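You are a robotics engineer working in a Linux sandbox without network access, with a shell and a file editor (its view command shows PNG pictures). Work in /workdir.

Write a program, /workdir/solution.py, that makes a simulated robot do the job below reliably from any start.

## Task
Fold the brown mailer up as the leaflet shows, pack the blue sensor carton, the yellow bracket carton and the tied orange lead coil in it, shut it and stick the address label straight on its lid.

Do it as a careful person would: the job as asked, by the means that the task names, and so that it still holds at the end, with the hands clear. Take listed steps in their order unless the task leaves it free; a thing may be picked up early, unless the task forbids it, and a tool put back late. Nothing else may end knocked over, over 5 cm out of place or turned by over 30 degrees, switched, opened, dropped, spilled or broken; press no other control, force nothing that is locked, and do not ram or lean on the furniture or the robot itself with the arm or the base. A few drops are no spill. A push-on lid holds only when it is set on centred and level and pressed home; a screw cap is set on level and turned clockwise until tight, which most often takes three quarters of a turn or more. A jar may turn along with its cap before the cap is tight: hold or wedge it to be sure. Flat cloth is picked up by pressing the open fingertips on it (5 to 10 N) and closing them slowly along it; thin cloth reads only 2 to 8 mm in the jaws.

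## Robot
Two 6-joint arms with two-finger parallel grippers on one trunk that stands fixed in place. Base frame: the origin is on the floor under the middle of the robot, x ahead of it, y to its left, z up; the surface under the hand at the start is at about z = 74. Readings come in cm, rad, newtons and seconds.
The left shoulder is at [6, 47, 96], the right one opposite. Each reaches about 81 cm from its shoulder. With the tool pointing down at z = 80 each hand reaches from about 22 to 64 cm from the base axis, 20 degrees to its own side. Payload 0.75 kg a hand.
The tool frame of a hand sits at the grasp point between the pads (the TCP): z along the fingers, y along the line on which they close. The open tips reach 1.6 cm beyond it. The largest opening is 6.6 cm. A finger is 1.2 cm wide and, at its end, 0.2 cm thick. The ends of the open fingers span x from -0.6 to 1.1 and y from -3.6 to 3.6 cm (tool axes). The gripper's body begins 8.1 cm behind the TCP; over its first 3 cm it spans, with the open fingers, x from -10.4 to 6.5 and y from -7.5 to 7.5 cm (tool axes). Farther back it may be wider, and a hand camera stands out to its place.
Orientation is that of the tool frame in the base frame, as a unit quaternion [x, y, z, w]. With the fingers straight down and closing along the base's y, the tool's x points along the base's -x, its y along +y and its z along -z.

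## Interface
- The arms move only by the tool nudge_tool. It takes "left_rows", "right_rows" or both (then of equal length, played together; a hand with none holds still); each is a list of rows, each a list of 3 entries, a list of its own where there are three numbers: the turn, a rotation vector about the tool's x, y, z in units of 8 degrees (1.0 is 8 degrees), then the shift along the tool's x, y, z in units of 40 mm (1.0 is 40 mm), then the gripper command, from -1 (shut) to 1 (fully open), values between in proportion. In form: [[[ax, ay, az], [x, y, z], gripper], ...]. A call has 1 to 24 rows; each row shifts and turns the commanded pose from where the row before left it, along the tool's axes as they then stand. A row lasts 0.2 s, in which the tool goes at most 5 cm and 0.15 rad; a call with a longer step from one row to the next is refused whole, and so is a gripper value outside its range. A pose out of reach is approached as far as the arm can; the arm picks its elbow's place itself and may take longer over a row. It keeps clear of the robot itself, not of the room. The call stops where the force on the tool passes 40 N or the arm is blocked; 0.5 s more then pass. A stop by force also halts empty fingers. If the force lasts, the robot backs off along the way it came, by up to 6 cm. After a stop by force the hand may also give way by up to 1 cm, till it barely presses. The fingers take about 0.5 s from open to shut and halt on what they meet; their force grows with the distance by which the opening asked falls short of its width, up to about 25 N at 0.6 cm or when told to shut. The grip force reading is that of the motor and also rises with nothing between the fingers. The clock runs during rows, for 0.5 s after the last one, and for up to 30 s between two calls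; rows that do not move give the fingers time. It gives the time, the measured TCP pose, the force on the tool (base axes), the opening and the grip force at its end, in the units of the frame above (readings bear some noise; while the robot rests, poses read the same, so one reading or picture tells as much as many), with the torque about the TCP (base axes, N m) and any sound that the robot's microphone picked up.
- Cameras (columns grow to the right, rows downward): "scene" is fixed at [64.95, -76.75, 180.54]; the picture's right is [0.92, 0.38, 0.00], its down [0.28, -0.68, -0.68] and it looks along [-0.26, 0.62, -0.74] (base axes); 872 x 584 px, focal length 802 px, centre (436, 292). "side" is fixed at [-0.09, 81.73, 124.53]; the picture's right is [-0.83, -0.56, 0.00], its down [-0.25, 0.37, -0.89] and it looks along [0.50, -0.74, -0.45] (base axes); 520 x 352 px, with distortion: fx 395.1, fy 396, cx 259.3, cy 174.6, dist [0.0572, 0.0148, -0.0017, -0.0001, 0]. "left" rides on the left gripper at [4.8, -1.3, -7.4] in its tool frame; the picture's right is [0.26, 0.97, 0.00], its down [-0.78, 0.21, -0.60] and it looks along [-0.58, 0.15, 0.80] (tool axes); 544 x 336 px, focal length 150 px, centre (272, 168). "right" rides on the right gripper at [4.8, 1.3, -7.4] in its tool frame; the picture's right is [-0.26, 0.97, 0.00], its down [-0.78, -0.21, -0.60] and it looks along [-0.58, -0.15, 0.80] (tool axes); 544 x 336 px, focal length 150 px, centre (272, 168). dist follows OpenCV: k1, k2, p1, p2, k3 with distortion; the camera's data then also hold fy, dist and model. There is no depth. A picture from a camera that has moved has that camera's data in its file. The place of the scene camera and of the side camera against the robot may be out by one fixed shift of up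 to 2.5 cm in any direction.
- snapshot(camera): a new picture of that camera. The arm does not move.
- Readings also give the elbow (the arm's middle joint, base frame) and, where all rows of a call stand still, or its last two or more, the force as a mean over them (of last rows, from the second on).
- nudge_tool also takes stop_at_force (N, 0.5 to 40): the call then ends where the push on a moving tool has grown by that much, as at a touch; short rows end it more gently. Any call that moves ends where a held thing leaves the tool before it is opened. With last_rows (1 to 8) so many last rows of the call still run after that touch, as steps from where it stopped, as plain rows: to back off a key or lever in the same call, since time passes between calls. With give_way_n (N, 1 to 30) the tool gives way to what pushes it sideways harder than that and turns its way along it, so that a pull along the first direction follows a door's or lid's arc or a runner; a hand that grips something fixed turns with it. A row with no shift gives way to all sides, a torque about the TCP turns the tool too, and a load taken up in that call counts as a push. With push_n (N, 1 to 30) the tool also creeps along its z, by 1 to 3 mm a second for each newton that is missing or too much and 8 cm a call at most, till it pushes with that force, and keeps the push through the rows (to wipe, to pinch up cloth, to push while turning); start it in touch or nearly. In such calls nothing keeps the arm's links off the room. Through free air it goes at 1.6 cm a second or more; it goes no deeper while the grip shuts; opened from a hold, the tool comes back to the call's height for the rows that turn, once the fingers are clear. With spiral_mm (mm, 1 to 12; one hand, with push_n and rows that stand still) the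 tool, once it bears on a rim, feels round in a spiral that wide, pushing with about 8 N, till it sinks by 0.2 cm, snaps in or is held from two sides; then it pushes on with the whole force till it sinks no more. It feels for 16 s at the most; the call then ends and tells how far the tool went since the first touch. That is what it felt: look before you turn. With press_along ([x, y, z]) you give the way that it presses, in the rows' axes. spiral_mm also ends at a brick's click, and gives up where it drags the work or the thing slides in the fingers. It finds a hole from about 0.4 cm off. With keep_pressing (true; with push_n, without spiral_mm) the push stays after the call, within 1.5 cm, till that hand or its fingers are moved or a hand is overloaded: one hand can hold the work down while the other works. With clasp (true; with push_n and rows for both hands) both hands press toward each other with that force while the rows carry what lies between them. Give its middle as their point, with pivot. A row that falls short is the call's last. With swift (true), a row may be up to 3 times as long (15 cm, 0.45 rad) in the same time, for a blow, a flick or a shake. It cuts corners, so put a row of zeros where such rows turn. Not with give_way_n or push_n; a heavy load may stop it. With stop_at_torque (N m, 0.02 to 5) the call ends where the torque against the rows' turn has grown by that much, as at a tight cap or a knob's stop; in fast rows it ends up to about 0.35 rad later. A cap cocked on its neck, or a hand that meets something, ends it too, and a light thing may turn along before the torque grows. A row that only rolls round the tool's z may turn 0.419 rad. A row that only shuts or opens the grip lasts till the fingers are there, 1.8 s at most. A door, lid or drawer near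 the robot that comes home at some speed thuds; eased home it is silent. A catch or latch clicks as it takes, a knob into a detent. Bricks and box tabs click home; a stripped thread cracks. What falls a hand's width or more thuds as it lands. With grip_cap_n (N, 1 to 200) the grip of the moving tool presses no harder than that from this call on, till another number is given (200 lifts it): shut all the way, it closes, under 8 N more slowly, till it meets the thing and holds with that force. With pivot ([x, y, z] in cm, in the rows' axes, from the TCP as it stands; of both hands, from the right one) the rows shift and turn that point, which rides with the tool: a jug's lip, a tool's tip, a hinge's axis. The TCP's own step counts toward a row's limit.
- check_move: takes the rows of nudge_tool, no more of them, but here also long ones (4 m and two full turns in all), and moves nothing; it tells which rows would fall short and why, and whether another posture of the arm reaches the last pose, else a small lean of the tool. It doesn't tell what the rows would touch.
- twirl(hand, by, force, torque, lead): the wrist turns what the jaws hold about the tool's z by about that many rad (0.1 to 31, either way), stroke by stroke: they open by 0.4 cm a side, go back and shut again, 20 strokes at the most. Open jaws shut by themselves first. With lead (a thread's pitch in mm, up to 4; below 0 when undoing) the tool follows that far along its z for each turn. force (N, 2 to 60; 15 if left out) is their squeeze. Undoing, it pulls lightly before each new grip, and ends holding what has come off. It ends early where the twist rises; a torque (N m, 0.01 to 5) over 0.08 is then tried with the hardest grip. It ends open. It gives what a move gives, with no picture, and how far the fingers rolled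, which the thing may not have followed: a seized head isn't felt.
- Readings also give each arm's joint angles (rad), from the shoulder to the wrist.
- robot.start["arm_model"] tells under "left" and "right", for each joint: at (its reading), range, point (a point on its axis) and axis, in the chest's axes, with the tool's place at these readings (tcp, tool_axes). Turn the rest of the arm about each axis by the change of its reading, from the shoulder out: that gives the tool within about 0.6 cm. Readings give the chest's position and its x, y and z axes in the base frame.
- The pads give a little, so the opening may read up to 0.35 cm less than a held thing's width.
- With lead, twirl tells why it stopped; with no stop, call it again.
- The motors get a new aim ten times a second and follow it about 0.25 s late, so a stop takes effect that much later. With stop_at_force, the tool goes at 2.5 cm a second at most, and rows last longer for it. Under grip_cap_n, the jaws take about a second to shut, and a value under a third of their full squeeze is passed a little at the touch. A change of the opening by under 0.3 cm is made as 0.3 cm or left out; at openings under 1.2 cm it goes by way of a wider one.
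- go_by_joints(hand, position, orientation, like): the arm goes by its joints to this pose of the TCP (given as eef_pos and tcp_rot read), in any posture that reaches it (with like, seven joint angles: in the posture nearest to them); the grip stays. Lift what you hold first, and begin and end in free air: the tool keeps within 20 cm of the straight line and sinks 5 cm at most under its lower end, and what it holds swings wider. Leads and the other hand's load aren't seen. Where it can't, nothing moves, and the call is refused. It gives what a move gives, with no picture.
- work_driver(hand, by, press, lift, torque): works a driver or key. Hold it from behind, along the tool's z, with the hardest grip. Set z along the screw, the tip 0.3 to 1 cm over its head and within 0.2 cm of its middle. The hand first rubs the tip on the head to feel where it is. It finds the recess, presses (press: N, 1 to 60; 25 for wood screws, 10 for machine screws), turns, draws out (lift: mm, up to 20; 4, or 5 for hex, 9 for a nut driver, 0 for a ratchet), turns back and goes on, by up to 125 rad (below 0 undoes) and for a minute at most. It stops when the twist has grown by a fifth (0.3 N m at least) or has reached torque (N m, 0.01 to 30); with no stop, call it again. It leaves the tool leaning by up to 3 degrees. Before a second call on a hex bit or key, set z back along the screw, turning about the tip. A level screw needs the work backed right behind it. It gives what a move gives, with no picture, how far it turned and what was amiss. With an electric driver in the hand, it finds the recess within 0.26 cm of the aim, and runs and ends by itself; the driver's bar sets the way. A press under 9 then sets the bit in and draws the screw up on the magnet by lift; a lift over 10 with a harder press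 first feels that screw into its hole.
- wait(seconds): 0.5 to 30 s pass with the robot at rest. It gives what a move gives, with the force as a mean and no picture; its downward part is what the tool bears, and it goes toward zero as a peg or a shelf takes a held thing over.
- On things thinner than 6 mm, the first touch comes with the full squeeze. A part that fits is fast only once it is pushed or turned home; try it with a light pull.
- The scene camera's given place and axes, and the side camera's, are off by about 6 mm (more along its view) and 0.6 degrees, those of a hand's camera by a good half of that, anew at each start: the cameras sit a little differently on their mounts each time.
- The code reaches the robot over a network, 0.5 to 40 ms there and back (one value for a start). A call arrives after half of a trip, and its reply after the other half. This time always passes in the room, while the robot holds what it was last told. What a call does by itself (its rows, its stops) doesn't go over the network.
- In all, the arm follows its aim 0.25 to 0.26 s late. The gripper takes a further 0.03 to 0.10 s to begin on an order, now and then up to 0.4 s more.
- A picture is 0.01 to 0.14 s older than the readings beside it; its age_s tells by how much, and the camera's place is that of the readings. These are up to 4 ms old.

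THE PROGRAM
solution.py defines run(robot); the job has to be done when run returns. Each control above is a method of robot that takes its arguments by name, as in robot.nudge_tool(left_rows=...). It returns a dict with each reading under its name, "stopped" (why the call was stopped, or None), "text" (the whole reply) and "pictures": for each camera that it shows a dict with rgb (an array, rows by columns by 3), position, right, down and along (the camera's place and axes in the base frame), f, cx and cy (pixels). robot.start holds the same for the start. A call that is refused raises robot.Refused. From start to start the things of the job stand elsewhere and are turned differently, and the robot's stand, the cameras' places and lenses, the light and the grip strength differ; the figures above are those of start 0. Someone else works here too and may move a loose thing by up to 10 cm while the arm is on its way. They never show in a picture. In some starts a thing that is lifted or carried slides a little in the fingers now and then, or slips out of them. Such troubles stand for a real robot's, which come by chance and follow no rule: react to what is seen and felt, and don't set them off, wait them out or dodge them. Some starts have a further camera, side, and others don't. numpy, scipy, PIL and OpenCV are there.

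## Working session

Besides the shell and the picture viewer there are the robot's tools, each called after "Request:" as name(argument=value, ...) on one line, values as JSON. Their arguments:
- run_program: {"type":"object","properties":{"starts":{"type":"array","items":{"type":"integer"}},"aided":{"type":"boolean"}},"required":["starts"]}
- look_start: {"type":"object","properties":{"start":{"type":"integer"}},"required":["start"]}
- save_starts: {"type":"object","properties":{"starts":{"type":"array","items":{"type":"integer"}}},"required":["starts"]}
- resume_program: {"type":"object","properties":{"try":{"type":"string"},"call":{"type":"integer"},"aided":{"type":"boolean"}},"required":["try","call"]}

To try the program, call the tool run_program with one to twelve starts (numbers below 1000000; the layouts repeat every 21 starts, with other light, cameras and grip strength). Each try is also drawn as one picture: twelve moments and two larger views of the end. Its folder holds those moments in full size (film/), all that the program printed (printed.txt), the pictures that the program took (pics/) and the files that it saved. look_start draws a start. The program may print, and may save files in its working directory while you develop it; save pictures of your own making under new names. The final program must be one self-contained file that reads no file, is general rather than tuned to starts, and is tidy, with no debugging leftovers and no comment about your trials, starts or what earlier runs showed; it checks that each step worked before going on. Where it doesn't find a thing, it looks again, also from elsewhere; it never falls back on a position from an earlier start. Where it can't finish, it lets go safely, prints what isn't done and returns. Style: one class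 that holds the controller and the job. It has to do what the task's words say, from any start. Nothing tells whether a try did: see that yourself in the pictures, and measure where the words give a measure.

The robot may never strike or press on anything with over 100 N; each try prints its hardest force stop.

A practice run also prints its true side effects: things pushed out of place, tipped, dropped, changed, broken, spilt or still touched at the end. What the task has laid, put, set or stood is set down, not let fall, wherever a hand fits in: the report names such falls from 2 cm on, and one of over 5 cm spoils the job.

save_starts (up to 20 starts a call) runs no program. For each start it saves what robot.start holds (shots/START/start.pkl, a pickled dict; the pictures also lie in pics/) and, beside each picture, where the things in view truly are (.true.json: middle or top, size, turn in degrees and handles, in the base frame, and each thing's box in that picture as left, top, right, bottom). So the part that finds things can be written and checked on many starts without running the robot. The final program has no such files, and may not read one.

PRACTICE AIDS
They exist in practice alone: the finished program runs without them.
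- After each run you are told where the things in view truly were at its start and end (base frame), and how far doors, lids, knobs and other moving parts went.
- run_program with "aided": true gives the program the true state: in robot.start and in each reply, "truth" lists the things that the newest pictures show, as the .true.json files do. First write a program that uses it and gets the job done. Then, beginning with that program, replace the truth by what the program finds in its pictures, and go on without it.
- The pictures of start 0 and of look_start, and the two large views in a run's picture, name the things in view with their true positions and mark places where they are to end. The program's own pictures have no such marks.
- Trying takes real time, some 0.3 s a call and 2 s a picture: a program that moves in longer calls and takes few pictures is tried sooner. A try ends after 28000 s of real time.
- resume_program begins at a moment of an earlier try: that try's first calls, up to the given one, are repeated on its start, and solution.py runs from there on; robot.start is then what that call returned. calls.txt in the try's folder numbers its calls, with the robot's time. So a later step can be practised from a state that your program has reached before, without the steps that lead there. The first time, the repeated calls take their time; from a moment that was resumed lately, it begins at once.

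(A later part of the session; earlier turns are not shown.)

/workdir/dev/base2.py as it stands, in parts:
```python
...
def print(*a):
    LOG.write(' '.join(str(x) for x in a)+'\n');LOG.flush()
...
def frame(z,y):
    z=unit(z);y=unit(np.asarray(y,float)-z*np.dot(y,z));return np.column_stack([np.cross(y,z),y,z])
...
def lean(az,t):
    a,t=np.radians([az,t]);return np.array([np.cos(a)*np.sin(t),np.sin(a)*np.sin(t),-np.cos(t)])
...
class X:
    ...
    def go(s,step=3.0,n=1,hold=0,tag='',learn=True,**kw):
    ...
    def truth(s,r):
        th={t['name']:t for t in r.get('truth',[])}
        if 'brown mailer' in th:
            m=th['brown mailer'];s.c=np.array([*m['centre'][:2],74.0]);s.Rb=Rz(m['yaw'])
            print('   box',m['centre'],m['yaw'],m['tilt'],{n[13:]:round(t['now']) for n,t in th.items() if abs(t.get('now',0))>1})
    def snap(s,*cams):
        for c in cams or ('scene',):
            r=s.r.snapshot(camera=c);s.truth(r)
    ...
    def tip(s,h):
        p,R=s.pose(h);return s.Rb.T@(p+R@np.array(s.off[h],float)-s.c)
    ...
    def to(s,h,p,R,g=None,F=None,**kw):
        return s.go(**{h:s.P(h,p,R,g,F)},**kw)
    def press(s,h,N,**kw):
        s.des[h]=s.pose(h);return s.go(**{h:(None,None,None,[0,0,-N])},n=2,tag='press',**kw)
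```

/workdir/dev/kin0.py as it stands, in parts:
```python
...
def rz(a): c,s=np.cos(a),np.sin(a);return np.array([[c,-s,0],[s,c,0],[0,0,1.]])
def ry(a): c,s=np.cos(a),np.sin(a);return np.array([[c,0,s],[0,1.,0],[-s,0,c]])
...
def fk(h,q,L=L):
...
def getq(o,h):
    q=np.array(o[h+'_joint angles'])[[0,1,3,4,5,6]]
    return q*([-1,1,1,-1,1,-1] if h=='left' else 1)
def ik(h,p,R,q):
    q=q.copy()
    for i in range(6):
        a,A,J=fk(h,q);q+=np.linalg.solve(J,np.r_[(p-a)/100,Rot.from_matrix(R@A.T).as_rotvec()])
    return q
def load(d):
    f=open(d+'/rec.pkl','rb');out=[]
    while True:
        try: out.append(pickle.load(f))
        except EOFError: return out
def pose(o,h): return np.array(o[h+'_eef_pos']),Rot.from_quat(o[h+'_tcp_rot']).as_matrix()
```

Request:
run_program(starts=[17], aided=true)

```text
start 17: the program ran to its end; ended at 38 s after 28 calls; force stops 0; side effects: pk box is still touched; picture: runs/008_start17/film.png
truly, at the start (base frame, cm): brown mailer middle [34.4, 3.7, 74.1], turned -70.0 degrees; blue sensor carton middle [29.4, 38.1, 74.9], turned 10.0 degrees; brown mailer inside top [34.8, 3.9, 74.3], turned -70.0 degrees; yellow bracket carton middle [45.1, 34.3, 74.9], turned 33.0 degrees; tied orange lead coil middle [55.9, 27.4, 74.8], turned -127.0 degrees; address label middle [49.5, -32.8, 81.5], turned -90.0 degrees; brown mailer right outer wall middle [38.7, -7.8, 74.1], turned to -0.0 degrees (shut 90.0, open 0.0); brown mailer front wall middle [26.4, 0.8, 74.1], turned to 0.0 degrees (shut 90.0, open 0.0); brown mailer right front ear middle [30.5, -10.0, 74.1], turned to -0.0 degrees (shut 90.0, open 0.0); brown mailer back wall middle [42.4, 6.7, 74.1], turned to -0.0 degrees (shut 90.0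, open 0.0); brown mailer right wall top middle [39.8, -10.8, 74.1], turned to 0.0 degrees (shut 90.0, open 0.0); brown mailer right back ear middle [46.3, -4.1, 74.1], turned to 0.0 degrees (shut 90.0, open 0.0); brown mailer right inner wall middle [40.9, -13.8, 74.1], turned to 0.0 degrees (shut 90.0, open 0.0); brown mailer left outer wall middle [30.1, 15.2, 74.1], turned to -0.0 degrees (shut 90.0, open 0.0); brown mailer left front ear middle [22.5, 11.6, 74.1], turned to -0.0 degrees (shut 90.0, open 0.0); brown mailer lid middle [50.3, 9.6, 74.1], turned to -0.0 degrees (shut 90.0, open 0.0)
truly, at the end (base frame, cm): brown mailer middle [39.8, -6.5, 74.1], turned -69.0 degrees; blue sensor carton middle [29.4, 38.1, 74.9], turned 10.0 degrees; brown mailer inside top [40.2, -6.3, 74.3], turned -69.0 degrees; yellow bracket carton middle [45.1, 34.3, 74.9], turned 33.0 degrees; tied orange lead coil middle [55.9, 27.4, 74.8], turned -127.0 degrees; address label middle [49.5, -32.8, 81.5], turned -90.0 degrees; brown mailer left outer wall middle [35.5, 5.0, 74.2], turned to 0.0 degrees (shut 90.0, open 0.0); brown mailer left inner wall middle [33.4, 10.5, 75.9], turned to 35.2 degrees (shut 90.0, open 0.0); brown mailer left wall top middle [34.3, 8.0, 74.2], turned to 1.0 degrees (shut 90.0, open 0.0); brown mailer left front ear middle [27.9, 1.3, 74.2], turned to 0.3 degrees (shut 90.0, open 0.0); brown mailer left back ear middle [43.6, 7.2, 74.2], turned to 0.3 degrees (shut 90.0, open 0.0); brown mailer front wall middle [31.8, -9.5, 74.2], turned to 0.3 degrees (shut 90.0, open 0.0); brown mailer back wall middle [47.8, -3.4, 74.1], turned to 0.0 degrees (shut 90.0, open 0.0); brown mailer left lid wing middle [52.1, 9.2, 74.2], turned to 0.2 degrees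 (shut 90.0, open 0.0); brown mailer lid middle [55.6, -0.5, 74.2], turned to 0.0 degrees (shut 90.0, open 0.0); brown mailer right outer wall middle [44.1, -17.9, 74.2], turned to 0.1 degrees (shut 90.0, open 0.0)
truly, parts that move: brown mailer right outer wall turns from 90 (shut) to 0 (open) degrees: -0 at the start, -0 to 0.2 on the way, 0.1 at the end; brown mailer front wall turns from 90 (shut) to 0 (open) degrees: 0 at the start, 0 to 0.3 on the way, 0.3 at the end; brown mailer right front ear turns from 90 (shut) to 0 (open) degrees: -0 at the start, -0 to 0.1 on the way, 0.1 at the end; brown mailer back wall turns from 90 (shut) to 0 (open) degrees: -0 at the start, -0 to 0.1 on the way, 0 at the end; brown mailer right wall top turns from 90 (shut) to 0 (open) degrees: 0 at the start, 0 to 0 on the way, -0 at the end; brown mailer right back ear turns from 90 (shut) to 0 (open) degrees: 0 at the start, 0 to 0.1 on the way, 0.1 at the end; brown mailer right inner wall turns from 90 (shut) to 0 (open) degrees: 0 at the start, 0 to 0 on the way, -0 at the end; brown mailer left outer wall turns from 90 (shut) to 0 (open) degrees: -0 at the start, -0.1 to 0.5 on the way, 0 at the end
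```

```bash
cd /workdir; cat $(ls -d runs/*|tail -1)/log.txt; python3 sheet.py last left 4 0.7 -
```

```text
   box [34.4, 3.7, 74.1] -70.0 0 {}
above    t=1.8 r tip[2.23 0.03 8.07] err[0.22 0.03 0.07] F[-0.97  0.56  1.  ] gap 0.0 
above    t=2.7 r tip[ 1.91 -0.07  1.99] err[-0.08 -0.07 -0.01] F[0.57 1.28 1.4 ] gap 0.0 
hold     t=3.9 r tip[1.82 0.04 0.16] err[-0.17  0.05  0.36] F[ 3.57 -4.81  4.4 ] gap 0.0 
press    t=4.8 r tip[1.79 0.1  0.13] err[-0.03  0.05 -0.03] F[ 2.6  -2.22 11.7 ] gap 0.0 
above    t=7.5 l tip[-23.59   0.2    6.03] err[-0.09  0.15  0.03] F[-0.62  1.5   0.6 ] gap 6.59 
down     t=9.3 l tip[-22.25   0.27   1.04] err[0.25 0.26 0.05] F[-1.8   0.02  0.7 ] gap 6.59 
down     t=10.7 l tip[-22.59   0.03   0.14] err[-0.09  0.05  0.35] F[-15.46  -6.51  27.  ] gap 6.56 
   box [34.5, 3.9, 74.1] -70.0 0 {}
relax    t=11.4 l tip[-22.45   0.05   0.23] err[0.06 0.05 0.05] F[ 0.3  -0.64 -3.  ] gap 6.59 
slide    t=12.6 l tip[-21.97   0.07   0.19] err[0.04 0.05 0.01] F[-2.61 -0.75  1.5 ] gap 6.59 
slide    t=13.7 l tip[-21.67   0.03   0.16] err[-0.16  0.02 -0.02] F[-4.39 -0.96  5.  ] gap 6.59 
slide    t=14.9 l tip[-21.64   0.06   0.18] err[-0.6   0.08 -0.02] F[-16.39  -4.68  18.1 ] gap 6.59 
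slide    t=15.8 l tip[-21.56   0.11   0.16] err[-0.82  0.14 -0.04] F[-20.5   -4.56  26.6 ] gap 6.59 
   box [34.5, 3.8, 74.1] -70.0 0 {}
lift     t=17.4 l tip[-21.64   0.15   0.27] err[-1.03  0.19 -0.74] F[-7.78  1.13 -3.3 ] gap 6.59 
   box [34.5, 3.8, 74.1] -70.0 0 {}
lift     t=19.0 l tip[-21.48   0.17   1.3 ] err[-1.35  0.22 -0.92] F[-11.99   0.96  -2.1 ] gap 6.59 
   box [34.6, 3.8, 74.1] -70.0 0 {'left inner wall': 6, 'left wall top': 6}
in       t=21.4 l tip[-17.75   0.63   2.64] err[-1.63  0.67 -0.93] F[-18.92  -1.41   5.4 ] gap 6.59 
   box [36.6, 0.9, 74.1] -69.0 0 {'left inner wall': 13, 'left wall top': 12}
in       t=26.0 l tip[-9.14  0.84  5.63] err[0.29 0.84 1.17] F[-9.06  1.23 15.5 ] gap 6.53 
   box [40.0, -6.7, 74.1] -69.0 0 {'left inner wall': 75}
   box [40.0, -6.7, 74.1] -69.0 0 {'left inner wall': 75}
out      t=27.2 l tip[-20.22  -0.05   4.23] err[-0.17 -0.03 -0.29] F[ 3.65  0.31 -1.1 ] gap 6.59 
   box [39.9, -6.6, 74.1] -69.0 0 {'left inner wall': 35, 'left wall top': 1}
   box [39.9, -6.6, 74.1] -69.0 0 {'left inner wall': 35, 'left wall top': 1}
   box [39.8, -6.5, 74.1] -69.0 0 {'left inner wall': 35}
/workdir/runs/008_start17 8
```

View /workdir/v/s.png

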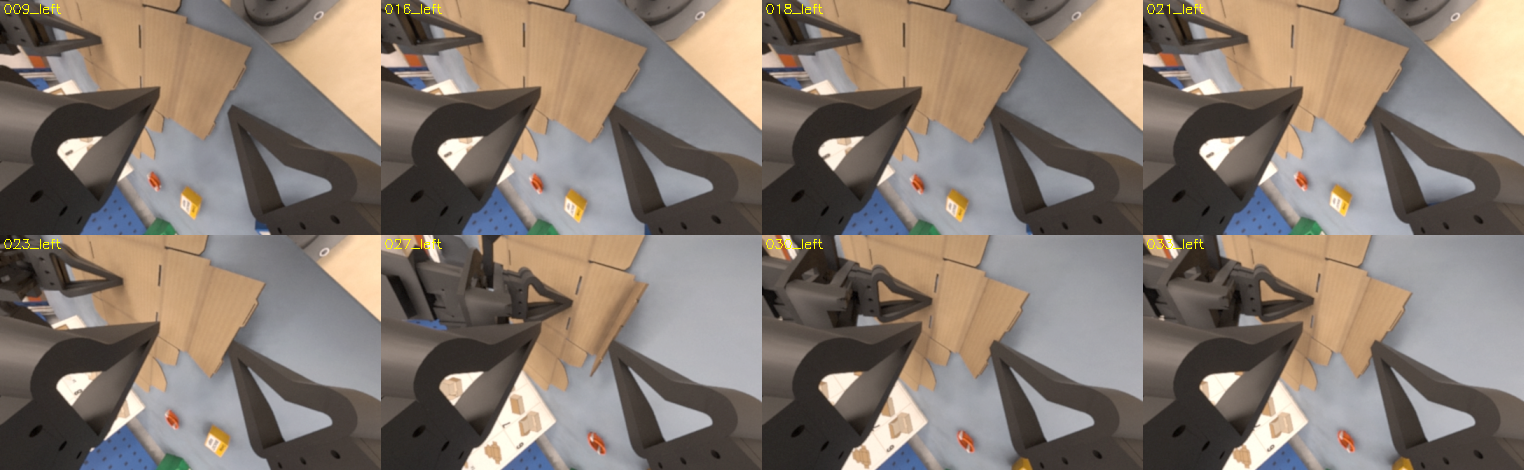

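```bash
cd /workdir/dev; cat > fitflat.py <<'E'
from kin0 import *
import cv2,json,sys
from scipy.optimize import least_squares
from scipy.ndimage import map_coordinates
HALF=[(0,-10.35),(.7,-10.65),(1,-11.36),(9,-11.36),(9,-11.2),(11.6,-11.0),(14,-9.6),(14,-6.3),(13.7,-5.9),(14,-5.65),(15.13,-5.65),(15.13,-5.35),(21.25,-5.05),(21.25,-4),(21.65,-3.8),(21.65,-2.2),(21.25,-2),(21.25,2),(21.65,2.2),(21.65,3.8),(21.25,4),(21.25,5.05),(15.13,5.35),(15.13,5.65),(14,5.65),(13.7,5.9),(14,6.3),(14,9.6),(11.6,11),(9,11.2),(8.3,11.55),(9.3,12),(10.4,12.9),(11.5,14.2),(12.4,15.8),(13,17.4),(13,20.2),(8.2,21.8),(8.2,22.42),(7.7,22.42),(7.7,26),(7.3,27.1),(6.1,27.7),(0,27.7)]
OUT=np.array(HALF+[(-u,v) for u,v in HALF[-2:0:-1]])
def samples(step=.4):
    P=[];N=[]
    for a,b in zip(OUT,np.roll(OUT,-1,0)):
        L=np.linalg.norm(b-a)
        if L<1.2: continue
        for t in np.arange(.3,L-.29,step): P.append(a+(b-a)*t/L);N.append([(b-a)[1]/L,-(b-a)[0]/L])
    return np.array(P),np.array(N)
SP,SN=samples()
def cam(f):
    j=json.load(open(f[:-4]+'.json'));R=np.array([j['right'],j['down'],j['along']]).T
    U,_,V=np.linalg.svd(R)
    return np.array(j['position']),U@V,j
def proj(P,p,R,j):
    X=(P-p)@R;z=np.maximum(X[:,2],.5)
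    return np.c_[X[:,0]/z*j['f']+j['cx']-.5,X[:,1]/z*j['f']+j['cy']-.5],X[:,2]
def fit(f,c,yaw):
    im=cv2.imread(f).astype('f4');p0,R0,j=cam(f)
    br=cv2.GaussianBlur(np.log((im[...,2]+20)/(im[...,0]+20)),(0,0),.8)
    dark=cv2.dilate((cv2.GaussianBlur(im.max(2),(0,0),1.5)<85).astype('u1'),np.ones((5,5)))
    Rb=rz(np.radians(yaw));W=np.c_[SP,SP[:,0]*0+.3]@Rb.T+c;Nw=np.c_[SN,SN[:,0]*0]@Rb.T
    away=((p0-W)*Nw).sum(1)>0;W[away,2]-=.15
    x=np.zeros(6);ap=lambda x:(p0+x[:3],Rot.from_rotvec(x[3:]).as_matrix()@R0)
    for rng in (22,16,10,6,4,3,3):
        p,R=ap(x);uv,z=proj(W,p,R,j);t=proj(W+.05*np.c_[-Nw[:,1],Nw[:,0],Nw[:,2]],p,R,j)[0]-uv
        n=np.c_[t[:,1],-t[:,0]];n/=np.linalg.norm(n,axis=1)[:,None]+1e-9;n*=np.sign((n*(proj(W+.05*Nw,p,R,j)[0]-uv)).sum(1))[:,None]
        s=np.arange(-rng-1,rng+1.01,.25);Q=uv[:,None]+n[:,None]*s[None,:,None]
        v=map_coordinates(br,[Q[...,1],Q[...,0]],order=1,mode='nearest');g=v[:,:-8]-v[:,8:]
        k=g.argmax(1);e=uv+n*s[4:-4][k][:,None]
        ok=(z>2)&(uv[:,0]>3)&(uv[:,0]<540)&(uv[:,1]>3)&(uv[:,1]<332)&(g.max(1)>.15)
        ok&=dark[np.clip(e[:,1].astype(int),0,335),np.clip(e[:,0].astype(int),0,543)]==0
        if ok.sum()<30: return None
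        res=lambda x:np.r_[((proj(W[ok],*ap(x),j)[0]-e[ok])*n[ok]).sum(1),x[:3]*.3]
        r=least_squares(res,x,loss='cauchy',f_scale=max(.5,rng/5));x=r.x
    return x,ok.sum(),np.median(np.abs(r.fun)),ap(x),j
if __name__=='__main__':
  out=[]
  for d,c,yaw in (('../runs/007_start17',[34.4,3.7,74],-70),('../runs/007_start7',[37.7,-5.7,74],-111)):
    rec=load(d);rec=[r for r in rec if r[0]!='start']
    for h in('left','right'):
        fs=sorted(glob.glob(d+f'/pics/*_{h}.png'))[1:];big=[rec[i][2] for i in range(0,len(rec),9)]
        for f,o in zip(fs,big):
            r=fit(f,np.array(c),yaw)
            if r is None or r[1]<90 or r[2]>.5: continue
            x,n,m,(p,R),j=r;p0,R0,_=cam(f);tp,tR=pose(o,h);tip=tp+tR[:,2]*1.6
            dtip=p+R@R0.T@(tip-p0)-tip
            print(d[-2:],h[0],n,'%.2f'%m,'tip',np.round(dtip,2),'rot',np.round(np.degrees(x[3:]),1),'tool',np.round(tR.T@np.degrees(x[3:]),1),'q',np.round(getq(o,h),1))
            out.append((d,h,f,getq(o,h),tp,tR,p0,R0,p,R,n))
  pickle.dump(out,open('camfit.pkl','wb'))
E
python3 fitflat.py
```

```text
17 l 149 0.24 tip [ 0.28 -1.26  0.03] rot [ 0.2 -0.2 -0. ] tool [-0.3 -0.1  0.1] q [-0.6  0.1  2.1 -0.3  0.7  0. ]
17 l 121 0.38 tip [ 0.64 -1.07  0.09] rot [ 0.9 -0.5  0.5] tool [-0.8 -0.8  0.1] q [-0.6  0.3  2.1  0.1  0.2 -0.9]
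17 l 134 0.28 tip [ 0.36 -1.33 -0.16] rot [ 0.6 -0.1  0.1] tool [-0.6 -0.1  0.1] q [-0.8  0.3  1.7  0.   0.8 -0.6]
17 l 126 0.25 tip [ 0.1  -1.29 -0.05] rot [-0.1 -0.5 -0.1] tool [-0.2 -0.4  0.3] q [-0.6  0.3  2.  -0.6  0.7  0.4]
17 l 146 0.26 tip [ 0.62 -0.75 -0.27] rot [-0.3 -0.1 -0.1] tool [0.3 0.2 0.2] q [-0.5  0.3  1.8 -0.9  0.9 -0.6]
17 l 212 0.25 tip [ 0.23 -1.28  0.6 ] rot [ 0.4 -0.   0.1] tool [-0.4  0.2  0.1] q [-0.4 -0.   2.4 -1.2  0.5  1.2]
17 l 197 0.26 tip [ 0.19 -1.11 -0.13] rot [-0.2 -0.3  0.1] tool [ 0.  -0.4  0. ] q [-0.7  0.2  2.  -0.6  0.8  0.1]
17 l 170 0.26 tip [-0.01 -1.14  0.26] rot [ 0.4  0.1 -0.1] tool [-0.1  0.4  0. ] q [-0.4  0.4  1.9 -0.5  0.9  1. ]
17 l 155 0.27 tip [ 0.56 -0.98 -0.03] rot [ 0.5 -0.9  0.1] tool [ 0.1 -0.9  0.5] q [-0.3  0.2  2.1 -0.9  0.8 -0.3]
17 l 145 0.25 tip [ 0.24 -1.02 -0.43] rot [-0.4  0.  -0. ] tool [ 0.4 -0.2 -0. ] q [-0.7  0.2  2.  -0.   0.8 -0.2]
17 l 137 0.26 tip [ 0.53 -1.43  0.18] rot [ 1.3 -0.3  0.2] tool [-1.2 -0.6  0.2] q [-0.7  0.1  2.  -0.3  0.6 -0.7]
17 l 194 0.26 tip [ 0.13 -1.09  0.29] rot [ 0.1 -0.   0. ] tool [-0.1  0.1  0. ] q [-0.4  0.2  2.  -0.8  0.6  1.1]
17 l 154 0.25 tip [ 0.07 -1.21  0.05] rot [-0.3 -0.5 -0.1] tool [-0.  -0.4  0.4] q [-0.4  0.   2.2 -0.7  0.9  0.7]
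17 l 144 0.44 tip [ 0.77 -1.01 -0.03] rot [ 1.3 -0.2  0.3] tool [-0.8 -1.1  0.1] q [-0.6  0.3  2.  -0.6  0.4 -0.9]
17 r 136 0.25 tip [-0.16 -0.15  0.68] rot [-0.  -0.5 -1.7] tool [-0.2 -1.4  1. ] q [0.6 0.3 1.9 0.9 0.7 0.1]
17 r 192 0.24 tip [-0.57 -0.19  0.26] rot [ 0.3 -0.9 -1.8] tool [ 0.3 -1.7  1.1] q [ 0.8 -0.   2.4  0.8  0.1  0.1]
17 r 181 0.25 tip [-0.21 -0.44  0.37] rot [ 0.3 -0.4 -1.5] tool [ 0.6 -1.2  0.9] q [ 0.5  0.1  2.1  1.   0.7 -0.8]
17 r 173 0.25 tip [-0.44  0.18  0.61] rot [ 0.8 -0.1 -0.8] tool [-0.7 -0.5  0.8] q [0.8 0.3 1.7 0.1 1.1 0.3]
17 r 130 0.22 tip [-0.32  0.24  0.76] rot [ 0.5  0.3 -1.1] tool [-0.6  0.   1.1] q [0.6 0.3 1.8 0.2 1.1 0.3]
17 r 218 0.24 tip [-0.13 -0.25  0.43] rot [ 0.3 -0.6 -1.5] tool [ 0.1 -1.5  0.8] q [ 0.5  0.3  2.   0.9  0.9 -0.5]
17 r 130 0.26 tip [-0.22 -0.16  0.47] rot [ 0.7 -0.3 -1.4] tool [-0.4 -1.1  1.1] q [ 0.7  0.3  1.8  0.6  0.8 -0. ]
17 r 142 0.22 tip [-0.73  0.12  0.42] rot [ 1.2 -0.6 -0.9] tool [-1.1 -0.5  1. ] q [ 0.8  0.3  1.6 -0.   0.9  0.9]
17 r 120 0.26 tip [-0.54  0.19  0.69] rot [ 0.7 -0.6 -1.4] tool [-1.2 -0.2  1.2] q [0.6 0.  2.2 0.4 0.6 1.2]
17 r 175 0.24 tip [-0.76 -0.63  0.63] rot [-0.2 -0.8 -2. ] tool [ 1.4 -1.3  1. ] q [ 0.5  0.1  2.2  1.   0.4 -0.7]
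17 r 221 0.25 tip [-0.25 -0.7   0.32] rot [ 0.  -0.4 -1.6] tool [ 1.2 -0.8  0.9] q [ 0.4  0.2  2.2  1.2  0.6 -1.4]
17 r 197 0.24 tip [-0.31  0.11  0.54] rot [ 0.6 -0.5 -1.4] tool [ 0.3 -1.1  1.1] q [ 0.8  0.2  1.9  0.4  0.9 -0.3]
17 r 168 0.24 tip [-1.17 -0.04  0.06] rot [ 0.1  1.  -0.8] tool [0.7 0.4 1. ] q [ 1.1  0.1  2.4 -1.7  0.4  3. ]
t7 l 124 0.25 tip [-0.48 -0.48 -0.08] rot [ 0.8 -0.2  1.4] tool [-0.3 -1.5 -0.5] q [-0.8  0.   2.3  1.   0.2 -2.7]
t7 l 182 0.24 tip [-0.59  0.19 -0.49] rot [0.8 0.4 0.3] tool [-0.7 -0.  -0.6] q [-0.7  0.2  2.  -0.8  0.9 -0.5]
t7 l 141 0.25 tip [-0.7   0.17  0.04] rot [1.3 0.3 1.2] tool [-1.2  0.2 -1.3] q [-0.5  0.3  1.7 -0.1  1.2 -0.5]
t7 l 130 0.24 tip [-0.29  0.08 -0.25] rot [1.5 1.3 0.2] tool [ 0.1  1.5 -1.2] q [-0.6  0.4  1.8 -0.8  1.   1. ]
t7 l 178 0.25 tip [-0.92 -0.07 -0.25] rot [1.3 0.1 0.5] tool [-0.8 -0.9 -0.8] q [-0.6  0.4  1.7 -0.7  1.1 -0.9]
t7 l 115 0.24 tip [-0.08  0.11 -0.7 ] rot [0.6 0.4 0.6] tool [-0.5  0.6 -0.7] q [-0.9  0.2  2.  -0.1  0.7 -0.3]
t7 l 251 0.25 tip [-0.34 -0.05 -0.29] rot [0.7 0.7 0.5] tool [-0.2  1.1 -0.4] q [-0.6  0.1  2.3 -0.1  0.1  0.3]
t7 l 131 0.24 tip [-0.85 -0.41 -0.28] rot [ 1.7 -0.6  1.2] tool [-0.5 -1.9 -0.9] q [-0.8  0.1  1.9 -0.1  0.9 -1.5]
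t7 l 222 0.25 tip [-0.37  0.25 -0.21] rot [1.1 0.2 1. ] tool [-1.   0.8 -0.8] q [-0.6  0.2  1.8 -0.1  0.9  0.2]
t7 l 127 0.25 tip [-0.37  0.22 -0.05] rot [1.1 0.  1.1] tool [-1.1  0.2 -1.1] q [-0.8  0.4  1.7 -0.1  1.  -0.5]
t7 l 231 0.25 tip [-0.39  0.27 -0.33] rot [ 1.5 -0.1  1. ] tool [-1.4  0.3 -1.1] q [-0.8  0.3  1.6 -0.2  1.1 -0.2]
t7 l 169 0.24 tip [-0.76 -0.04 -0.18] rot [1.2 0.6 0.6] tool [-1.2  0.4 -0.8] q [-0.5  0.2  2.  -0.5  0.8 -0. ]
t7 r 131 0.28 tip [0.3  0.65 0.16] rot [ 2.   1.9 -0.5] tool [-1.9  1.8  1. ] q [0.8 0.4 1.5 0.  1.1 0.8]
t7 r 167 0.25 tip [0.13 0.29 0.45] rot [ 1.8  0.2 -1.4] tool [-0.7 -1.2  1.7] q [ 0.6  0.3  1.9  0.2  0.6 -0.3]
t7 r 222 0.25 tip [0.37 0.59 0.38] rot [ 1.9  0.2 -1.6] tool [-1.  -1.9  1.4] q [ 0.7  0.2  2.   0.5  0.8 -0.5]
t7 r 102 0.28 tip [0.25 0.1  0.26] rot [ 1.8 -0.3 -1.3] tool [-1.6  0.9  1.3] q [0.6 0.4 1.7 0.3 0.8 1.4]
t7 r 174 0.26 tip [0.49 0.46 0.34] rot [ 1.9 -0.5 -1.5] tool [-2.2 -0.1  1.1] q [0.5 0.2 2.  0.5 0.9 0.6]
t7 r 121 0.24 tip [0.17 0.49 0.11] rot [ 2.2  0.6 -1.3] tool [-1.8 -1.3  1.5] q [ 0.7  0.1  2.2  0.2  0.7 -0.1]
t7 r 155 0.25 tip [0.72 0.03 0.63] rot [ 0.3  0.4 -2.4] tool [ 0.8 -0.8  2.1] q [ 0.7  0.4  2.   1.1  0.3 -0.7]
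t7 r 250 0.25 tip [0.76 0.38 0.47] rot [ 2.1 -0.4 -1.7] tool [-2.4 -0.9  1. ] q [0.4 0.2 2.1 0.7 0.9 0.1]
t7 r 166 0.31 tip [0.12 0.74 0.47] rot [ 1.7  0.6 -1.2] tool [-1.4 -1.1  1.3] q [ 0.6  0.4  1.7  0.2  1.  -0.4]
t7 r 123 0.26 tip [ 0.87 -0.32  0.25] rot [ 1.   0.1 -2.1] tool [-0.4 -1.4  1.9] q [ 0.7  0.1  2.3  1.3  0.3 -0.4]
t7 r 205 0.24 tip [0.59 0.02 0.46] rot [ 2.  -0.  -1.6] tool [-1.9 -1.1  1.4] q [0.7 0.2 2.  0.8 0.6 0.1]
t7 r 123 0.25 tip [ 0.01 -0.09  0.31] rot [ 3.1 -0.1 -0.8] tool [-2.3  2.2  0.6] q [0.7 0.4 1.6 0.4 1.  1.4]
t7 r 163 0.24 tip [0.15 0.63 0.37] rot [ 1.9  0.3 -1.6] tool [-1.1 -1.5  1.7] q [ 0.6  0.3  1.9  0.2  0.8 -0.5]
t7 r 158 0.26 tip [0.05 0.28 0.07] rot [ 2.   0.8 -1.1] tool [-1.6 -0.5  1.6] q [ 0.9  0.1  2.2 -0.1  0.6  0.3]
```

```bash
cd /workdir/dev; cat > t.py <<'E'
from kin0 import *
from scipy.optimize import least_squares
D=pickle.load(open('camfit.pkl','rb'))
def chain(h,q):
    p=np.array([6,47 if h=='left' else -47,96.]);R=rz(q[0])@ry(q[1]);e=p+R@[L[0],0,L[1]];R2=R@ry(q[2]);w=e+R2[:,2]*30
    return p,e,w
def grav(h,q):
    p,R,J=fk(h,q);s,e,w=chain(h,q);g=np.array([0,0,-1.]);A=J[3:].T
    ms=[((s+e)/2,8,2),((e+w)/2,7,3),(p-R[:,2]*11-R[:,0]*1,8,6)];O=[s,s,e,w,w,w]
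    return np.array([sum(A[j]@np.cross(c-O[j],g*m)/100 for c,m,k in ms if j<k) for j in range(6)])
for d in sorted({x[0] for x in D}):
  rec=load(d)
  for h in('left','right'):
    S=[x for x in D if x[0]==d and x[1]==h]
    def res(x,mode,raw=False):
        out=[]
        for _,_,f,q,tp,tR,p0,R0,p,R,n in S:
            q=ik(h,tp,tR,q);cp=tR.T@(p0-tp);cR=tR.T@R0
            dq=x[:6].copy()
            if mode>=1: dq+=grav(h,q)*x[12:18]
            a,A,_=fk(h,q+dq)
            if mode>=2: a=a+x[18:21]
            P=a+A@(cp+x[6:9]);Q=A@Rot.from_rotvec(x[9:12]).as_matrix()@cR
            rv=Rot.from_matrix(R@Q.T).as_rotvec();lev=tp+tR[:,2]*1.6-p0
            out.append(np.r_[p-P+np.cross(rv,lev),np.degrees(rv)*.3])
        if raw: return np.array(out)
        return np.r_[np.ravel(out),x[:6]/.03*.1,x[6:9]/.4*.1,x[9:12]/.006*.1,x[12:18]/.01*.1,x[18:]/1*.1]
    for mode in(0,1,2):
        r=least_squares(res,np.zeros(21),args=(mode,),loss='soft_l1',f_scale=.15);e=res(r.x,mode,True)
        print(d[-2:],h,mode,'rms',np.round(np.sqrt((e**2).mean(0))/[1,1,1,.3,.3,.3],2),'dq',np.round(np.degrees(r.x[:6]),1),'cam',np.round(r.x[6:9],2),np.round(r.x[12:18]*1e3,0) if mode else '',np.round(r.x[18:],1) if mode>1 else '')
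import json
for s in range(0,21,3):
    d=pickle.load(open(f'../shots/{s}/start.pkl','rb'));o=[]
    for h in('left','right'):
        p,R=pose(d,h);c=d['pictures'][h];o+=[np.round(R.T@(c['position']-p),2),np.round(R.T@c['along'],2),c['f'],c['rgb'].shape[:2],'dist' in c]
    print(s,*o)
E
python3 t.py
```

```text
17 left 0 rms [0.07 0.14 0.16 0.63 0.39 0.21] dq [-0.5  0.6 -1.1  0.1  0.2 -0.6] cam [-0.27 -0.55  0.36]  
17 left 1 rms [0.07 0.13 0.16 0.65 0.38 0.21] dq [-0.5  0.1 -0.6  0.1  0.2 -0.6] cam [-0.27 -0.54  0.39] [-0.  2. -2.  1.  2. -0.] 
17 left 2 rms [0.05 0.13 0.18 0.47 0.26 0.15] dq [ 0.5  0.9 -1.   0.1  0.1  0.4] cam [-0.2  -0.37  0.39] [-0.  1.  0.  7. -3. -0.] [-0.4 -0.8  0.5]
17 right 0 rms [0.13 0.13 0.12 0.27 0.38 0.18] dq [ 0.2 -0.4  0.5  0.8 -1.   0.5] cam [ 0.38  0.04 -0.53]  
17 right 1 rms [0.13 0.13 0.12 0.27 0.37 0.19] dq [ 0.2 -0.5  0.1  0.8 -1.1  0.5] cam [ 0.36  0.03 -0.54] [ 0.  0.  3.  1.  0. -1.] 
17 right 2 rms [0.1  0.05 0.12 0.2  0.27 0.14] dq [-0.9  0.2 -0.4  0.8 -0.9 -0.3] cam [ 0.18 -0.07 -0.64] [-0. -0.  2.  1. -2.  0.] [-0.9  0.5  0. ]
t7 left 0 rms [0.17 0.1  0.19 0.49 0.44 0.22] dq [-0.8  0.4 -0.4  1.1  0.7 -2.2] cam [ 0.32  0.25 -0.  ]  
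t7 left 1 rms [0.15 0.1  0.19 0.48 0.44 0.22] dq [-0.8  0.5 -1.6  1.1  0.6 -2.3] cam [ 0.3   0.28 -0.01] [ 0. -0.  7.  2.  9. -0.] 
t7 left 2 rms [0.09 0.11 0.19 0.25 0.3  0.11] dq [ 0.6 -0.3 -0.6  1.2  0.8 -1. ] cam [ 0.28  0.39 -0.02] [-0.  1.  5.  9. -0.  0.] [-0.5 -1.1  0. ]
t7 right 0 rms [0.1  0.14 0.08 0.36 0.36 0.14] dq [-0.5 -0.7  0.6  2.5 -0.9 -0.8] cam [-0.34  0.03  0.14]  
t7 right 1 rms [0.1  0.14 0.07 0.37 0.35 0.15] dq [-0.5 -0.5 -0.4  2.5 -0.9 -0.7] cam [-0.34  0.04  0.15] [-0. -1.  6. -0.  6. -0.] 
t7 right 2 rms [0.11 0.14 0.07 0.36 0.34 0.15] dq [-0.5 -1.3  0.1  2.4 -0.9 -0.7] cam [-0.33  0.05  0.09] [ 0.  0.  6.  1.  5. -0.] [ 0.2  0.2 -0.1]
0 [ 4.78 -1.32 -7.35] [-0.58  0.15  0.8 ] 149.5 (336, 544) False [ 4.83  1.23 -7.44] [-0.58 -0.15  0.8 ] 149.5 (336, 544) False
3 [ 4.9  -1.32 -7.26] [-0.58  0.15  0.8 ] 149.5 (336, 544) False [ 4.93  1.29 -7.46] [-0.58 -0.15  0.8 ] 149.5 (336, 544) False
6 [ 4.84 -1.37 -7.33] [-0.58  0.15  0.8 ] 149.5 (336, 544) False [ 4.91  1.25 -7.39] [-0.58 -0.15  0.8 ] 149.5 (336, 544) False
9 [ 4.78 -1.27 -7.32] [-0.58  0.15  0.8 ] 149.5 (336, 544) False [ 4.79  1.26 -7.44] [-0.58 -0.15  0.8 ] 149.5 (336, 544) False
12 [ 4.78 -1.33 -7.33] [-0.58  0.15  0.8 ] 149.5 (336, 544) False [ 4.82  1.24 -7.44] [-0.58 -0.15  0.8 ] 149.5 (336, 544) False
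15 [ 4.88 -1.22 -7.37] [-0.58  0.15  0.8 ] 149.5 (336, 544) False [ 4.81  1.34 -7.46] [-0.57 -0.15  0.8 ] 149.5 (336, 544) False
18 [ 4.88 -1.34 -7.35] [-0.58  0.15  0.8 ] 149.5 (336, 544) False [ 4.92  1.28 -7.42] [-0.58 -0.15  0.8 ] 149.5 (336, 544) False
```

```bash
cd /workdir/dev; cat > prim0.py <<'E'
UP=np.array([0,0,1.])
def hold(b,h,p,R,N=10):
    b.off[h]=(0,0,1.6)
    b.to(h,[p[0],p[1],5],R,-1,[0,0,0],tag='above')
    b.to(h,[p[0],p[1],1.2],R,tag='above')
    b.to(h,[p[0],p[1],0.1],R,step=.6,tag='hold',learn=False)
    b.press(h,N)
def lift(b,h,z=6):
    t=b.tip(h);b.des[h]=b.pose(h);b.to(h,[t[0],t[1],z],b.Rb.T@b.des[h][1],F=[0,0,0],tag='lift')
def poke(b,h,e,n,L,th,lam=25,sg=1,F=4,snap=True):
    e=np.array([*e,0.]);n=np.array([*n,0.]);az=np.degrees(np.arctan2(-n[1],-n[0]))
    R=frame(lean(az,lam),n*sg);b.off[h]=(0,3.3*sg,1.6)
    b.to(h,e+n*1.5+UP*4,R,1,[0,0,0],tag='above')
    b.to(h,e+n*1.2+UP*.9,R,step=1,tag='down')
    for z in (.4,.15,-.1,-.35,-.6):
        b.to(h,e+n*1.2+UP*z,R,tag='down',learn=False)
        if b.tip(h)[2]>z+.13:break
    z=b.tip(h)[2]+.03
    b.to(h,e+n*1.2+UP*z,R,tag='relax',learn=False)
    for d in np.arange(.8,-1,-.25):
        b.to(h,e+n*d+UP*z,R,tag='slide',learn=False,n=2)
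        if (b.tip(h)-e)@n>d+.2:break
    c=b.tip(h);o=c-n*L
    b.go(**{h:[b.P(h,o+L*(np.cos(a)*n+np.sin(a)*UP),R,None,-F*(np.cos(a)*n+np.sin(a)*UP)) for a in np.radians(np.arange(0,th+1,3))]},tag='arc',learn=False)
    if snap:b.snap(h)
    t=b.tip(h);b.des[h]=b.pose(h)
    b.to(h,t+n*3.5+UP*.3,R,F=[0,0,0],tag='off',step=1.5)
    if snap:b.snap(h)
    return R,z
def arc(b,h,o,n,d,a0,a1,R,t=.2,step=8):
    o=np.array([*o,.15]);n=np.array([*n,0.])
    A=np.radians(np.linspace(a0,a1,int(abs(a1-a0)/step)+2))
    b.go(**{h:[b.P(h,o+d*(np.cos(a)*n+np.sin(a)*UP)+t*(np.sin(a)*n-np.cos(a)*UP),R) for a in A]},tag='push%d'%a1,learn=False)
E
cat > e5.py <<'E'
def run(robot):
    b=X(robot);b.truth(robot.start)
    RR=frame(lean(180,25),[-1,0,0])
    hold(b,'right',[0,2],RR)
    poke(b,'left',[-21.25,0],[-1,0],5.8,33,lam=15)
    lift(b,'left')
    poke(b,'left',[-21.25,0],[-1,0],5.8,45,lam=30)
    lift(b,'left');lift(b,'right')
    hold(b,'right',[0,7],frame(lean(160,35),[-1,0,0]))
    R,z=poke(b,'left',[-14,8],[-1,0],5,60,lam=25)
    R=frame(lean(0,40),[-1,0,0])
    b.to('left',[-15,8,z+.5],R);b.to('left',[-13,8,z+.5],R)
    for a0,a in ((10,80),(40,100),(60,120),(70,140),(90,160)):
        arc(b,'left',[-9,8],[-1,0],4,a0,a,R);b.snap('left')
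        arc(b,'left',[-9,8],[-1,0],4,a,a-70,R,step=15);b.snap('left')
    b.r.wait(seconds=30);b.snap('left')
E
cat base2.py prim0.py e5.py > ../solution.py
```

```text
(no output)
```

Request:
run_program(starts=[17], aided=true)

```text
start 17: the program ran to its end; ended at 113 s after 79 calls; force stops 0; side effects: pk box back is still touched; picture: runs/009_start17/film.png
truly, at the start (base frame, cm): brown mailer middle [34.4, 3.7, 74.1], turned -70.0 degrees; blue sensor carton middle [29.4, 38.1, 74.9], turned 10.0 degrees; brown mailer inside top [34.8, 3.9, 74.3], turned -70.0 degrees; yellow bracket carton middle [45.1, 34.3, 74.9], turned 33.0 degrees; tied orange lead coil middle [55.9, 27.4, 74.8], turned -127.0 degrees; address label middle [49.5, -32.8, 81.5], turned -90.0 degrees; brown mailer right outer wall middle [38.7, -7.8, 74.1], turned to -0.0 degrees (shut 90.0, open 0.0); brown mailer front wall middle [26.4, 0.8, 74.1], turned to 0.0 degrees (shut 90.0, open 0.0); brown mailer right front ear middle [30.5, -10.0, 74.1], turned to -0.0 degrees (shut 90.0, open 0.0); brown mailer back wall middle [42.4, 6.7, 74.1], turned to -0.0 degrees (shut 90.0, open 0.0); brown mailer right wall top middle [39.8, -10.8, 74.1], turned to 0.0 degrees (shut 90.0, open 0.0); brown mailer right back ear middle [46.3, -4.1, 74.1], turned to 0.0 degrees (shut 90.0, open 0.0); brown mailer right inner wall middle [40.9, -13.8, 74.1], turned to 0.0 degrees (shut 90.0, open 0.0); brown mailer left outer wall middle [30.1, 15.2, 74.1], turned to -0.0 degrees (shut 90.0, open 0.0); brown mailer left front ear middle [22.5, 11.6, 74.1], turned to -0.0 degrees (shut 90.0, open 0.0); brown mailer lid middle [50.3, 9.6, 74.1], turned to -0.0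 degrees (shut 90.0, open 0.0)
truly, at the end (base frame, cm): brown mailer middle [34.5, 3.7, 74.2], turned -70.0 degrees; blue sensor carton middle [29.4, 38.1, 74.9], turned 10.0 degrees; brown mailer inside top [34.9, 3.8, 74.3], turned -70.0 degrees; yellow bracket carton middle [45.1, 34.3, 74.9], turned 33.0 degrees; tied orange lead coil middle [55.9, 27.4, 74.8], turned -127.0 degrees; address label middle [49.5, -32.8, 81.5], turned -90.0 degrees; brown mailer back wall middle [42.6, 6.7, 74.1], turned to 0.0 degrees (shut 90.0, open 0.0); brown mailer left back ear middle [38.4, 17.4, 74.2], turned to 0.1 degrees (shut 90.0, open 0.0); brown mailer lid middle [50.4, 9.6, 74.1], turned to -0.0 degrees (shut 90.0, open 0.0); brown mailer right back ear middle [46.4, -4.2, 74.2], turned to 0.0 degrees (shut 90.0, open 0.0); brown mailer left lid wing middle [46.9, 19.3, 74.2], turned to 0.0 degrees (shut 90.0, open 0.0); brown mailer left outer wall middle [30.3, 15.2, 74.2], turned to 0.2 degrees (shut 90.0, open 0.0); brown mailer left wall top middle [29.2, 18.2, 74.2], turned to -0.2 degrees (shut 90.0, open 0.0); brown mailer right outer wall middle [38.7, -7.8, 74.2], turned to 0.0 degrees (shut 90.0, open 0.0); brown mailer right lid wing middle [54.1, -0.1, 74.2], turned to 0.0 degrees (shut 90.0, open 0.0); brown mailer left inner wall middle [28.1, 21.2, 74.2], turned to -0.1 degrees (shut 90.0, open 0.0)
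truly, parts that move: brown mailer right outer wall turns from 90 (shut) to 0 (open) degrees: -0 at the start, -0 to -0 on the way, 0 at the end; brown mailer front wall turns from 90 (shut) to 0 (open) degrees: 0 at the start, 0 to 0 on the way, 0 at the end; brown mailer right front ear turns from 90 (shut) to 0 (open) degrees: -0 at the start, -0 to -0 on the way, 0 at the end; brown mailer back wall turns from 90 (shut) to 0 (open) degrees: -0 at the start, -0 to -0 on the way, 0 at the end; brown mailer right wall top turns from 90 (shut) to 0 (open) degrees: 0 at the start, 0 to 0 on the way, -0 at the end; brown mailer right back ear turns from 90 (shut) to 0 (open) degrees: 0 at the start, 0 to 0 on the way, 0 at the end; brown mailer right inner wall turns from 90 (shut) to 0 (open) degrees: 0 at the start, 0 to 0 on the way, 0 at the end; brown mailer left outer wall turns from 90 (shut) to 0 (open) degrees: -0 at the start, -0 to 4 on the way, 0.2 at the end
```

```bash
cd /workdir; grep -v -e ^above -e ^lift -e ^relax $(ls -d runs/*|tail -1)/log.txt | sed 's/ gap.*//; s/  */ /g'; python3 sheet.py last left 4 0.6 -
```

```text
 box [34.4, 3.7, 74.1] -70.0 0 {}
hold t=3.9 r tip[0.01 2.02 0.17] err[0.01 0.03 0.07] F[ 2.99 -5.24 1.8 ]
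press t=4.8 r tip[-0.03 2.04 0.09] err[-0.03 0.02 -0.08] F[ 2.54 -4.12 11.1 ]
down t=9.1 l tip[-22.24 0.2 0.9 ] err[0.2 0.16 0.01] F[-2.73 -0.18 -0.4 ]
down t=9.8 l tip[-22.43 0.06 0.43] err[0.02 0.07 0.02] F[0.15 1.01 1.4 ]
down t=10.8 l tip[-22.52 0.08 0.15] err[-0.07 0.12 0. ] F[ 0.98 -1.1 3.4 ]
down t=11.5 l tip[-22.48 0.09 0.15] err[-0.03 0.09 0.25] F[-12.19 -0.46 18. ]
slide t=13.2 l tip[-21.96 0.13 0.22] err[0.08 0.11 0.05] F[-3.36 -0.16 1. ]
slide t=14.2 l tip[-21.68 0.14 0.24] err[0.11 0.13 0.07] F[-3.31 0.25 1.1 ]
slide t=15.1 l tip[-21.63 0.15 0.19] err[-0.08 0.14 0.01] F[-4.83 -0.69 1.3 ]
slide t=16.1 l tip[-21.62 0.15 0.16] err[-0.3 0.16 -0.03] F[-7.26 0.51 3.2 ]
arc t=19.0 l tip[-21. 0.24 3.07] err[-0.31 0.07 -0.27] F[-6.78 -0.51 -3. ]
 box [34.5, 3.7, 74.1] -70.0 0 {'left inner wall': 10, 'left wall top': 10, 'left outer wall': 4}
off t=20.2 l tip[-24.55 0.18 3.37] err[-0.02 0.04 0. ] F[ 3.01 0.08 -1.5 ]
 box [34.5, 3.7, 74.1] -70.0 0 {}
down t=23.5 l tip[-22.18 0.3 1.03] err[0.27 0.29 0.13] F[-1.84 -1.25 2. ]
down t=24.3 l tip[-22.3 0.16 0.53] err[0.13 0.16 0.14] F[ 1.79 -0.33 1.5 ]
slide t=25.9 l tip[-21.79 0.22 0.66] err[0.25 0.23 0.1 ] F[-2.98 -1.47 1.7 ]
slide t=26.9 l tip[-21.6 0.1 0.63] err[0.19 0.09 0.07] F[-2.38 -1.58 1.4 ]
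slide t=27.8 l tip[-21.33 0.14 0.65] err[0.2 0.13 0.1 ] F[-3.7 -1.1 0.4]
slide t=28.8 l tip[-21.08 0.16 0.66] err[0.21 0.15 0.11] F[-2.97 -1.15 1.4 ]
slide t=29.7 l tip[-20.83 0.12 0.65] err[0.22 0.12 0.09] F[-2.62 0.1 1.2 ]
slide t=30.7 l tip[-20.55 0.07 0.67] err[0.25 0.06 0.11] F[-2.12 -1.14 1.3 ]
slide t=31.6 l tip[-20.37 0.08 0.68] err[0.18 0.08 0.11] F[-2.82 -1.31 1.1 ]
slide t=32.6 l tip[-20.01 0.07 0.63] err[0.29 0.05 0.07] F[-1.61 -0.91 0.4 ]
arc t=36.3 l tip[-18.02 -0.33 4.68] err[ 0.28 -0.42 -0.05] F[-0.64 -0.3 -3.1 ]
 box [34.5, 3.7, 74.1] -70.0 0 {}
off t=37.5 l tip[-21.41 -0.47 4.94] err[ 0.09 -0.11 -0.02] F[ 3.26 1.05 -1.7 ]
 box [34.5, 3.7, 74.1] -70.0 0 {}
hold t=42.3 r tip[-0.13 7.18 0.38] err[-0.12 0.16 0.27] F[ 1.68 -3.27 1.8 ]
press t=43.2 r tip[-0.18 7.26 0.31] err[-0.05 0.08 -0.07] F[ 2.67 -4.06 10. ]
down t=45.9 l tip[-14.89 7.99 0.98] err[0.31 0.02 0.09] F[-3.28 -2. 2.3 ]
down t=46.8 l tip[-15.07 8.12 0.49] err[0.12 0.12 0.1 ] F[-0.61 -0.2 0.9 ]
down t=47.5 l tip[-15.25 7.99 0.17] err[-0.04 0.02 0.02] F[-0.2 -1.42 1.5 ]
down t=48.3 l tip[-15.22 8.02 0.15] err[-0.03 0.03 0.26] F[-8.59 -1.66 15.4 ]
slide t=50.0 l tip[-14.67 8. 0.28] err[0.14 0.01 0.1 ] F[-2.1 -1.68 1.8 ]
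slide t=51.0 l tip[-14.46 8.1 0.15] err[ 0.1 0.09 -0.03] F[-4.84 -2.49 0.9 ]
slide t=51.9 l tip[-14.43 8.09 0.15] err[-0.12 0.09 -0.04] F[-7.76 -2.6 4.5 ]
slide t=53.0 l tip[-14.36 8.13 0.15] err[-0.29 0.15 -0.04] F[-10.26 -3.93 5. ]
arc t=57.7 l tip[-11.56 7.65 4.28] err[ 0.31 -0.5 -0.21] F[-3.45 -2.47 0.6 ]
 box [34.5, 3.6, 74.2] -70.0 0 {}
off t=58.9 l tip[-15.01 7.67 4.44] err[ 0.15 0.01 -0.15] F[ 3.14 1.31 -2.4 ]
 box [34.5, 3.6, 74.2] -70.0 0 {}
 t=60.1 l tip[-15.06 8.15 0.82] err[-0.04 0.11 0.14] F[ 1.44 -0.42 1.6 ]
 t=60.9 l tip[-12.94 7.99 0.74] err[ 0.07 -0.01 0.06] F[-1.97 -1.31 2. ]
push80 t=63.4 l tip[-9.88 8.16 3.96] err[ 0.02 0.12 -0.09] F[-2.44 -1.45 1. ]
 box [34.5, 3.7, 74.2] -70.0 0 {}
push10 t=65.2 l tip[-13.03 7.99 0.61] err[-0.05 0.01 -0.03] F[0.74 1.44 0.9 ]
 box [34.5, 3.7, 74.2] -70.0 0 {}
push100 t=67.6 l tip[-8.51 8.16 4.04] err[ 0. 0.13 -0.09] F[-3.53 -0.63 1.6 ]
 box [34.5, 3.7, 74.2] -70.0 0 {}
push30 t=69.4 l tip[-12.63 8.07 1.91] err[-0.07 0.09 -0.06] F[ 0.22 -1.14 1.4 ]
 box [34.5, 3.7, 74.2] -70.0 0 {}
push120 t=71.8 l tip[-7.21 8.15 3.63] err[-0.03 0.14 -0.09] F[-2.77 -1.76 0.9 ]
 box [34.5, 3.7, 74.2] -70.0 0 {}
push50 t=73.7 l tip[-11.73 7.91 3.02] err[-0.03 -0.06 -0.05] F[0.44 0.05 1.6 ]
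 box [34.5, 3.7, 74.2] -70.0 0 {}
push140 t=76.3 l tip[-5.99 8.15 2.75] err[ 0.08 0.18 -0.13] F[-2.75 -1.13 1.9 ]
 box [34.5, 3.7, 74.2] -70.0 0 {}
push70 t=78.0 l tip[-10.58 7.97 3.68] err[-0.02 0.01 -0.16] F[ 3.29 2.31 -3. ]
 box [34.5, 3.7, 74.2] -70.0 0 {}
push160 t=80.6 l tip[-5.31 8.26 1.62] err[ 0.01 0.27 -0.09] F[-2.79 -0.05 2.5 ]
 box [34.5, 3.7, 74.2] -70.0 0 {}
push90 t=82.5 l tip[-9.31 8. 3.97] err[-0.09 0.04 -0.19] F[ 3.88 3.06 -1.4 ]
 box [34.5, 3.7, 74.2] -70.0 0 {}
 box [34.5, 3.7, 74.2] -70.0 0 {}
/workdir/runs/009_start17 17
```

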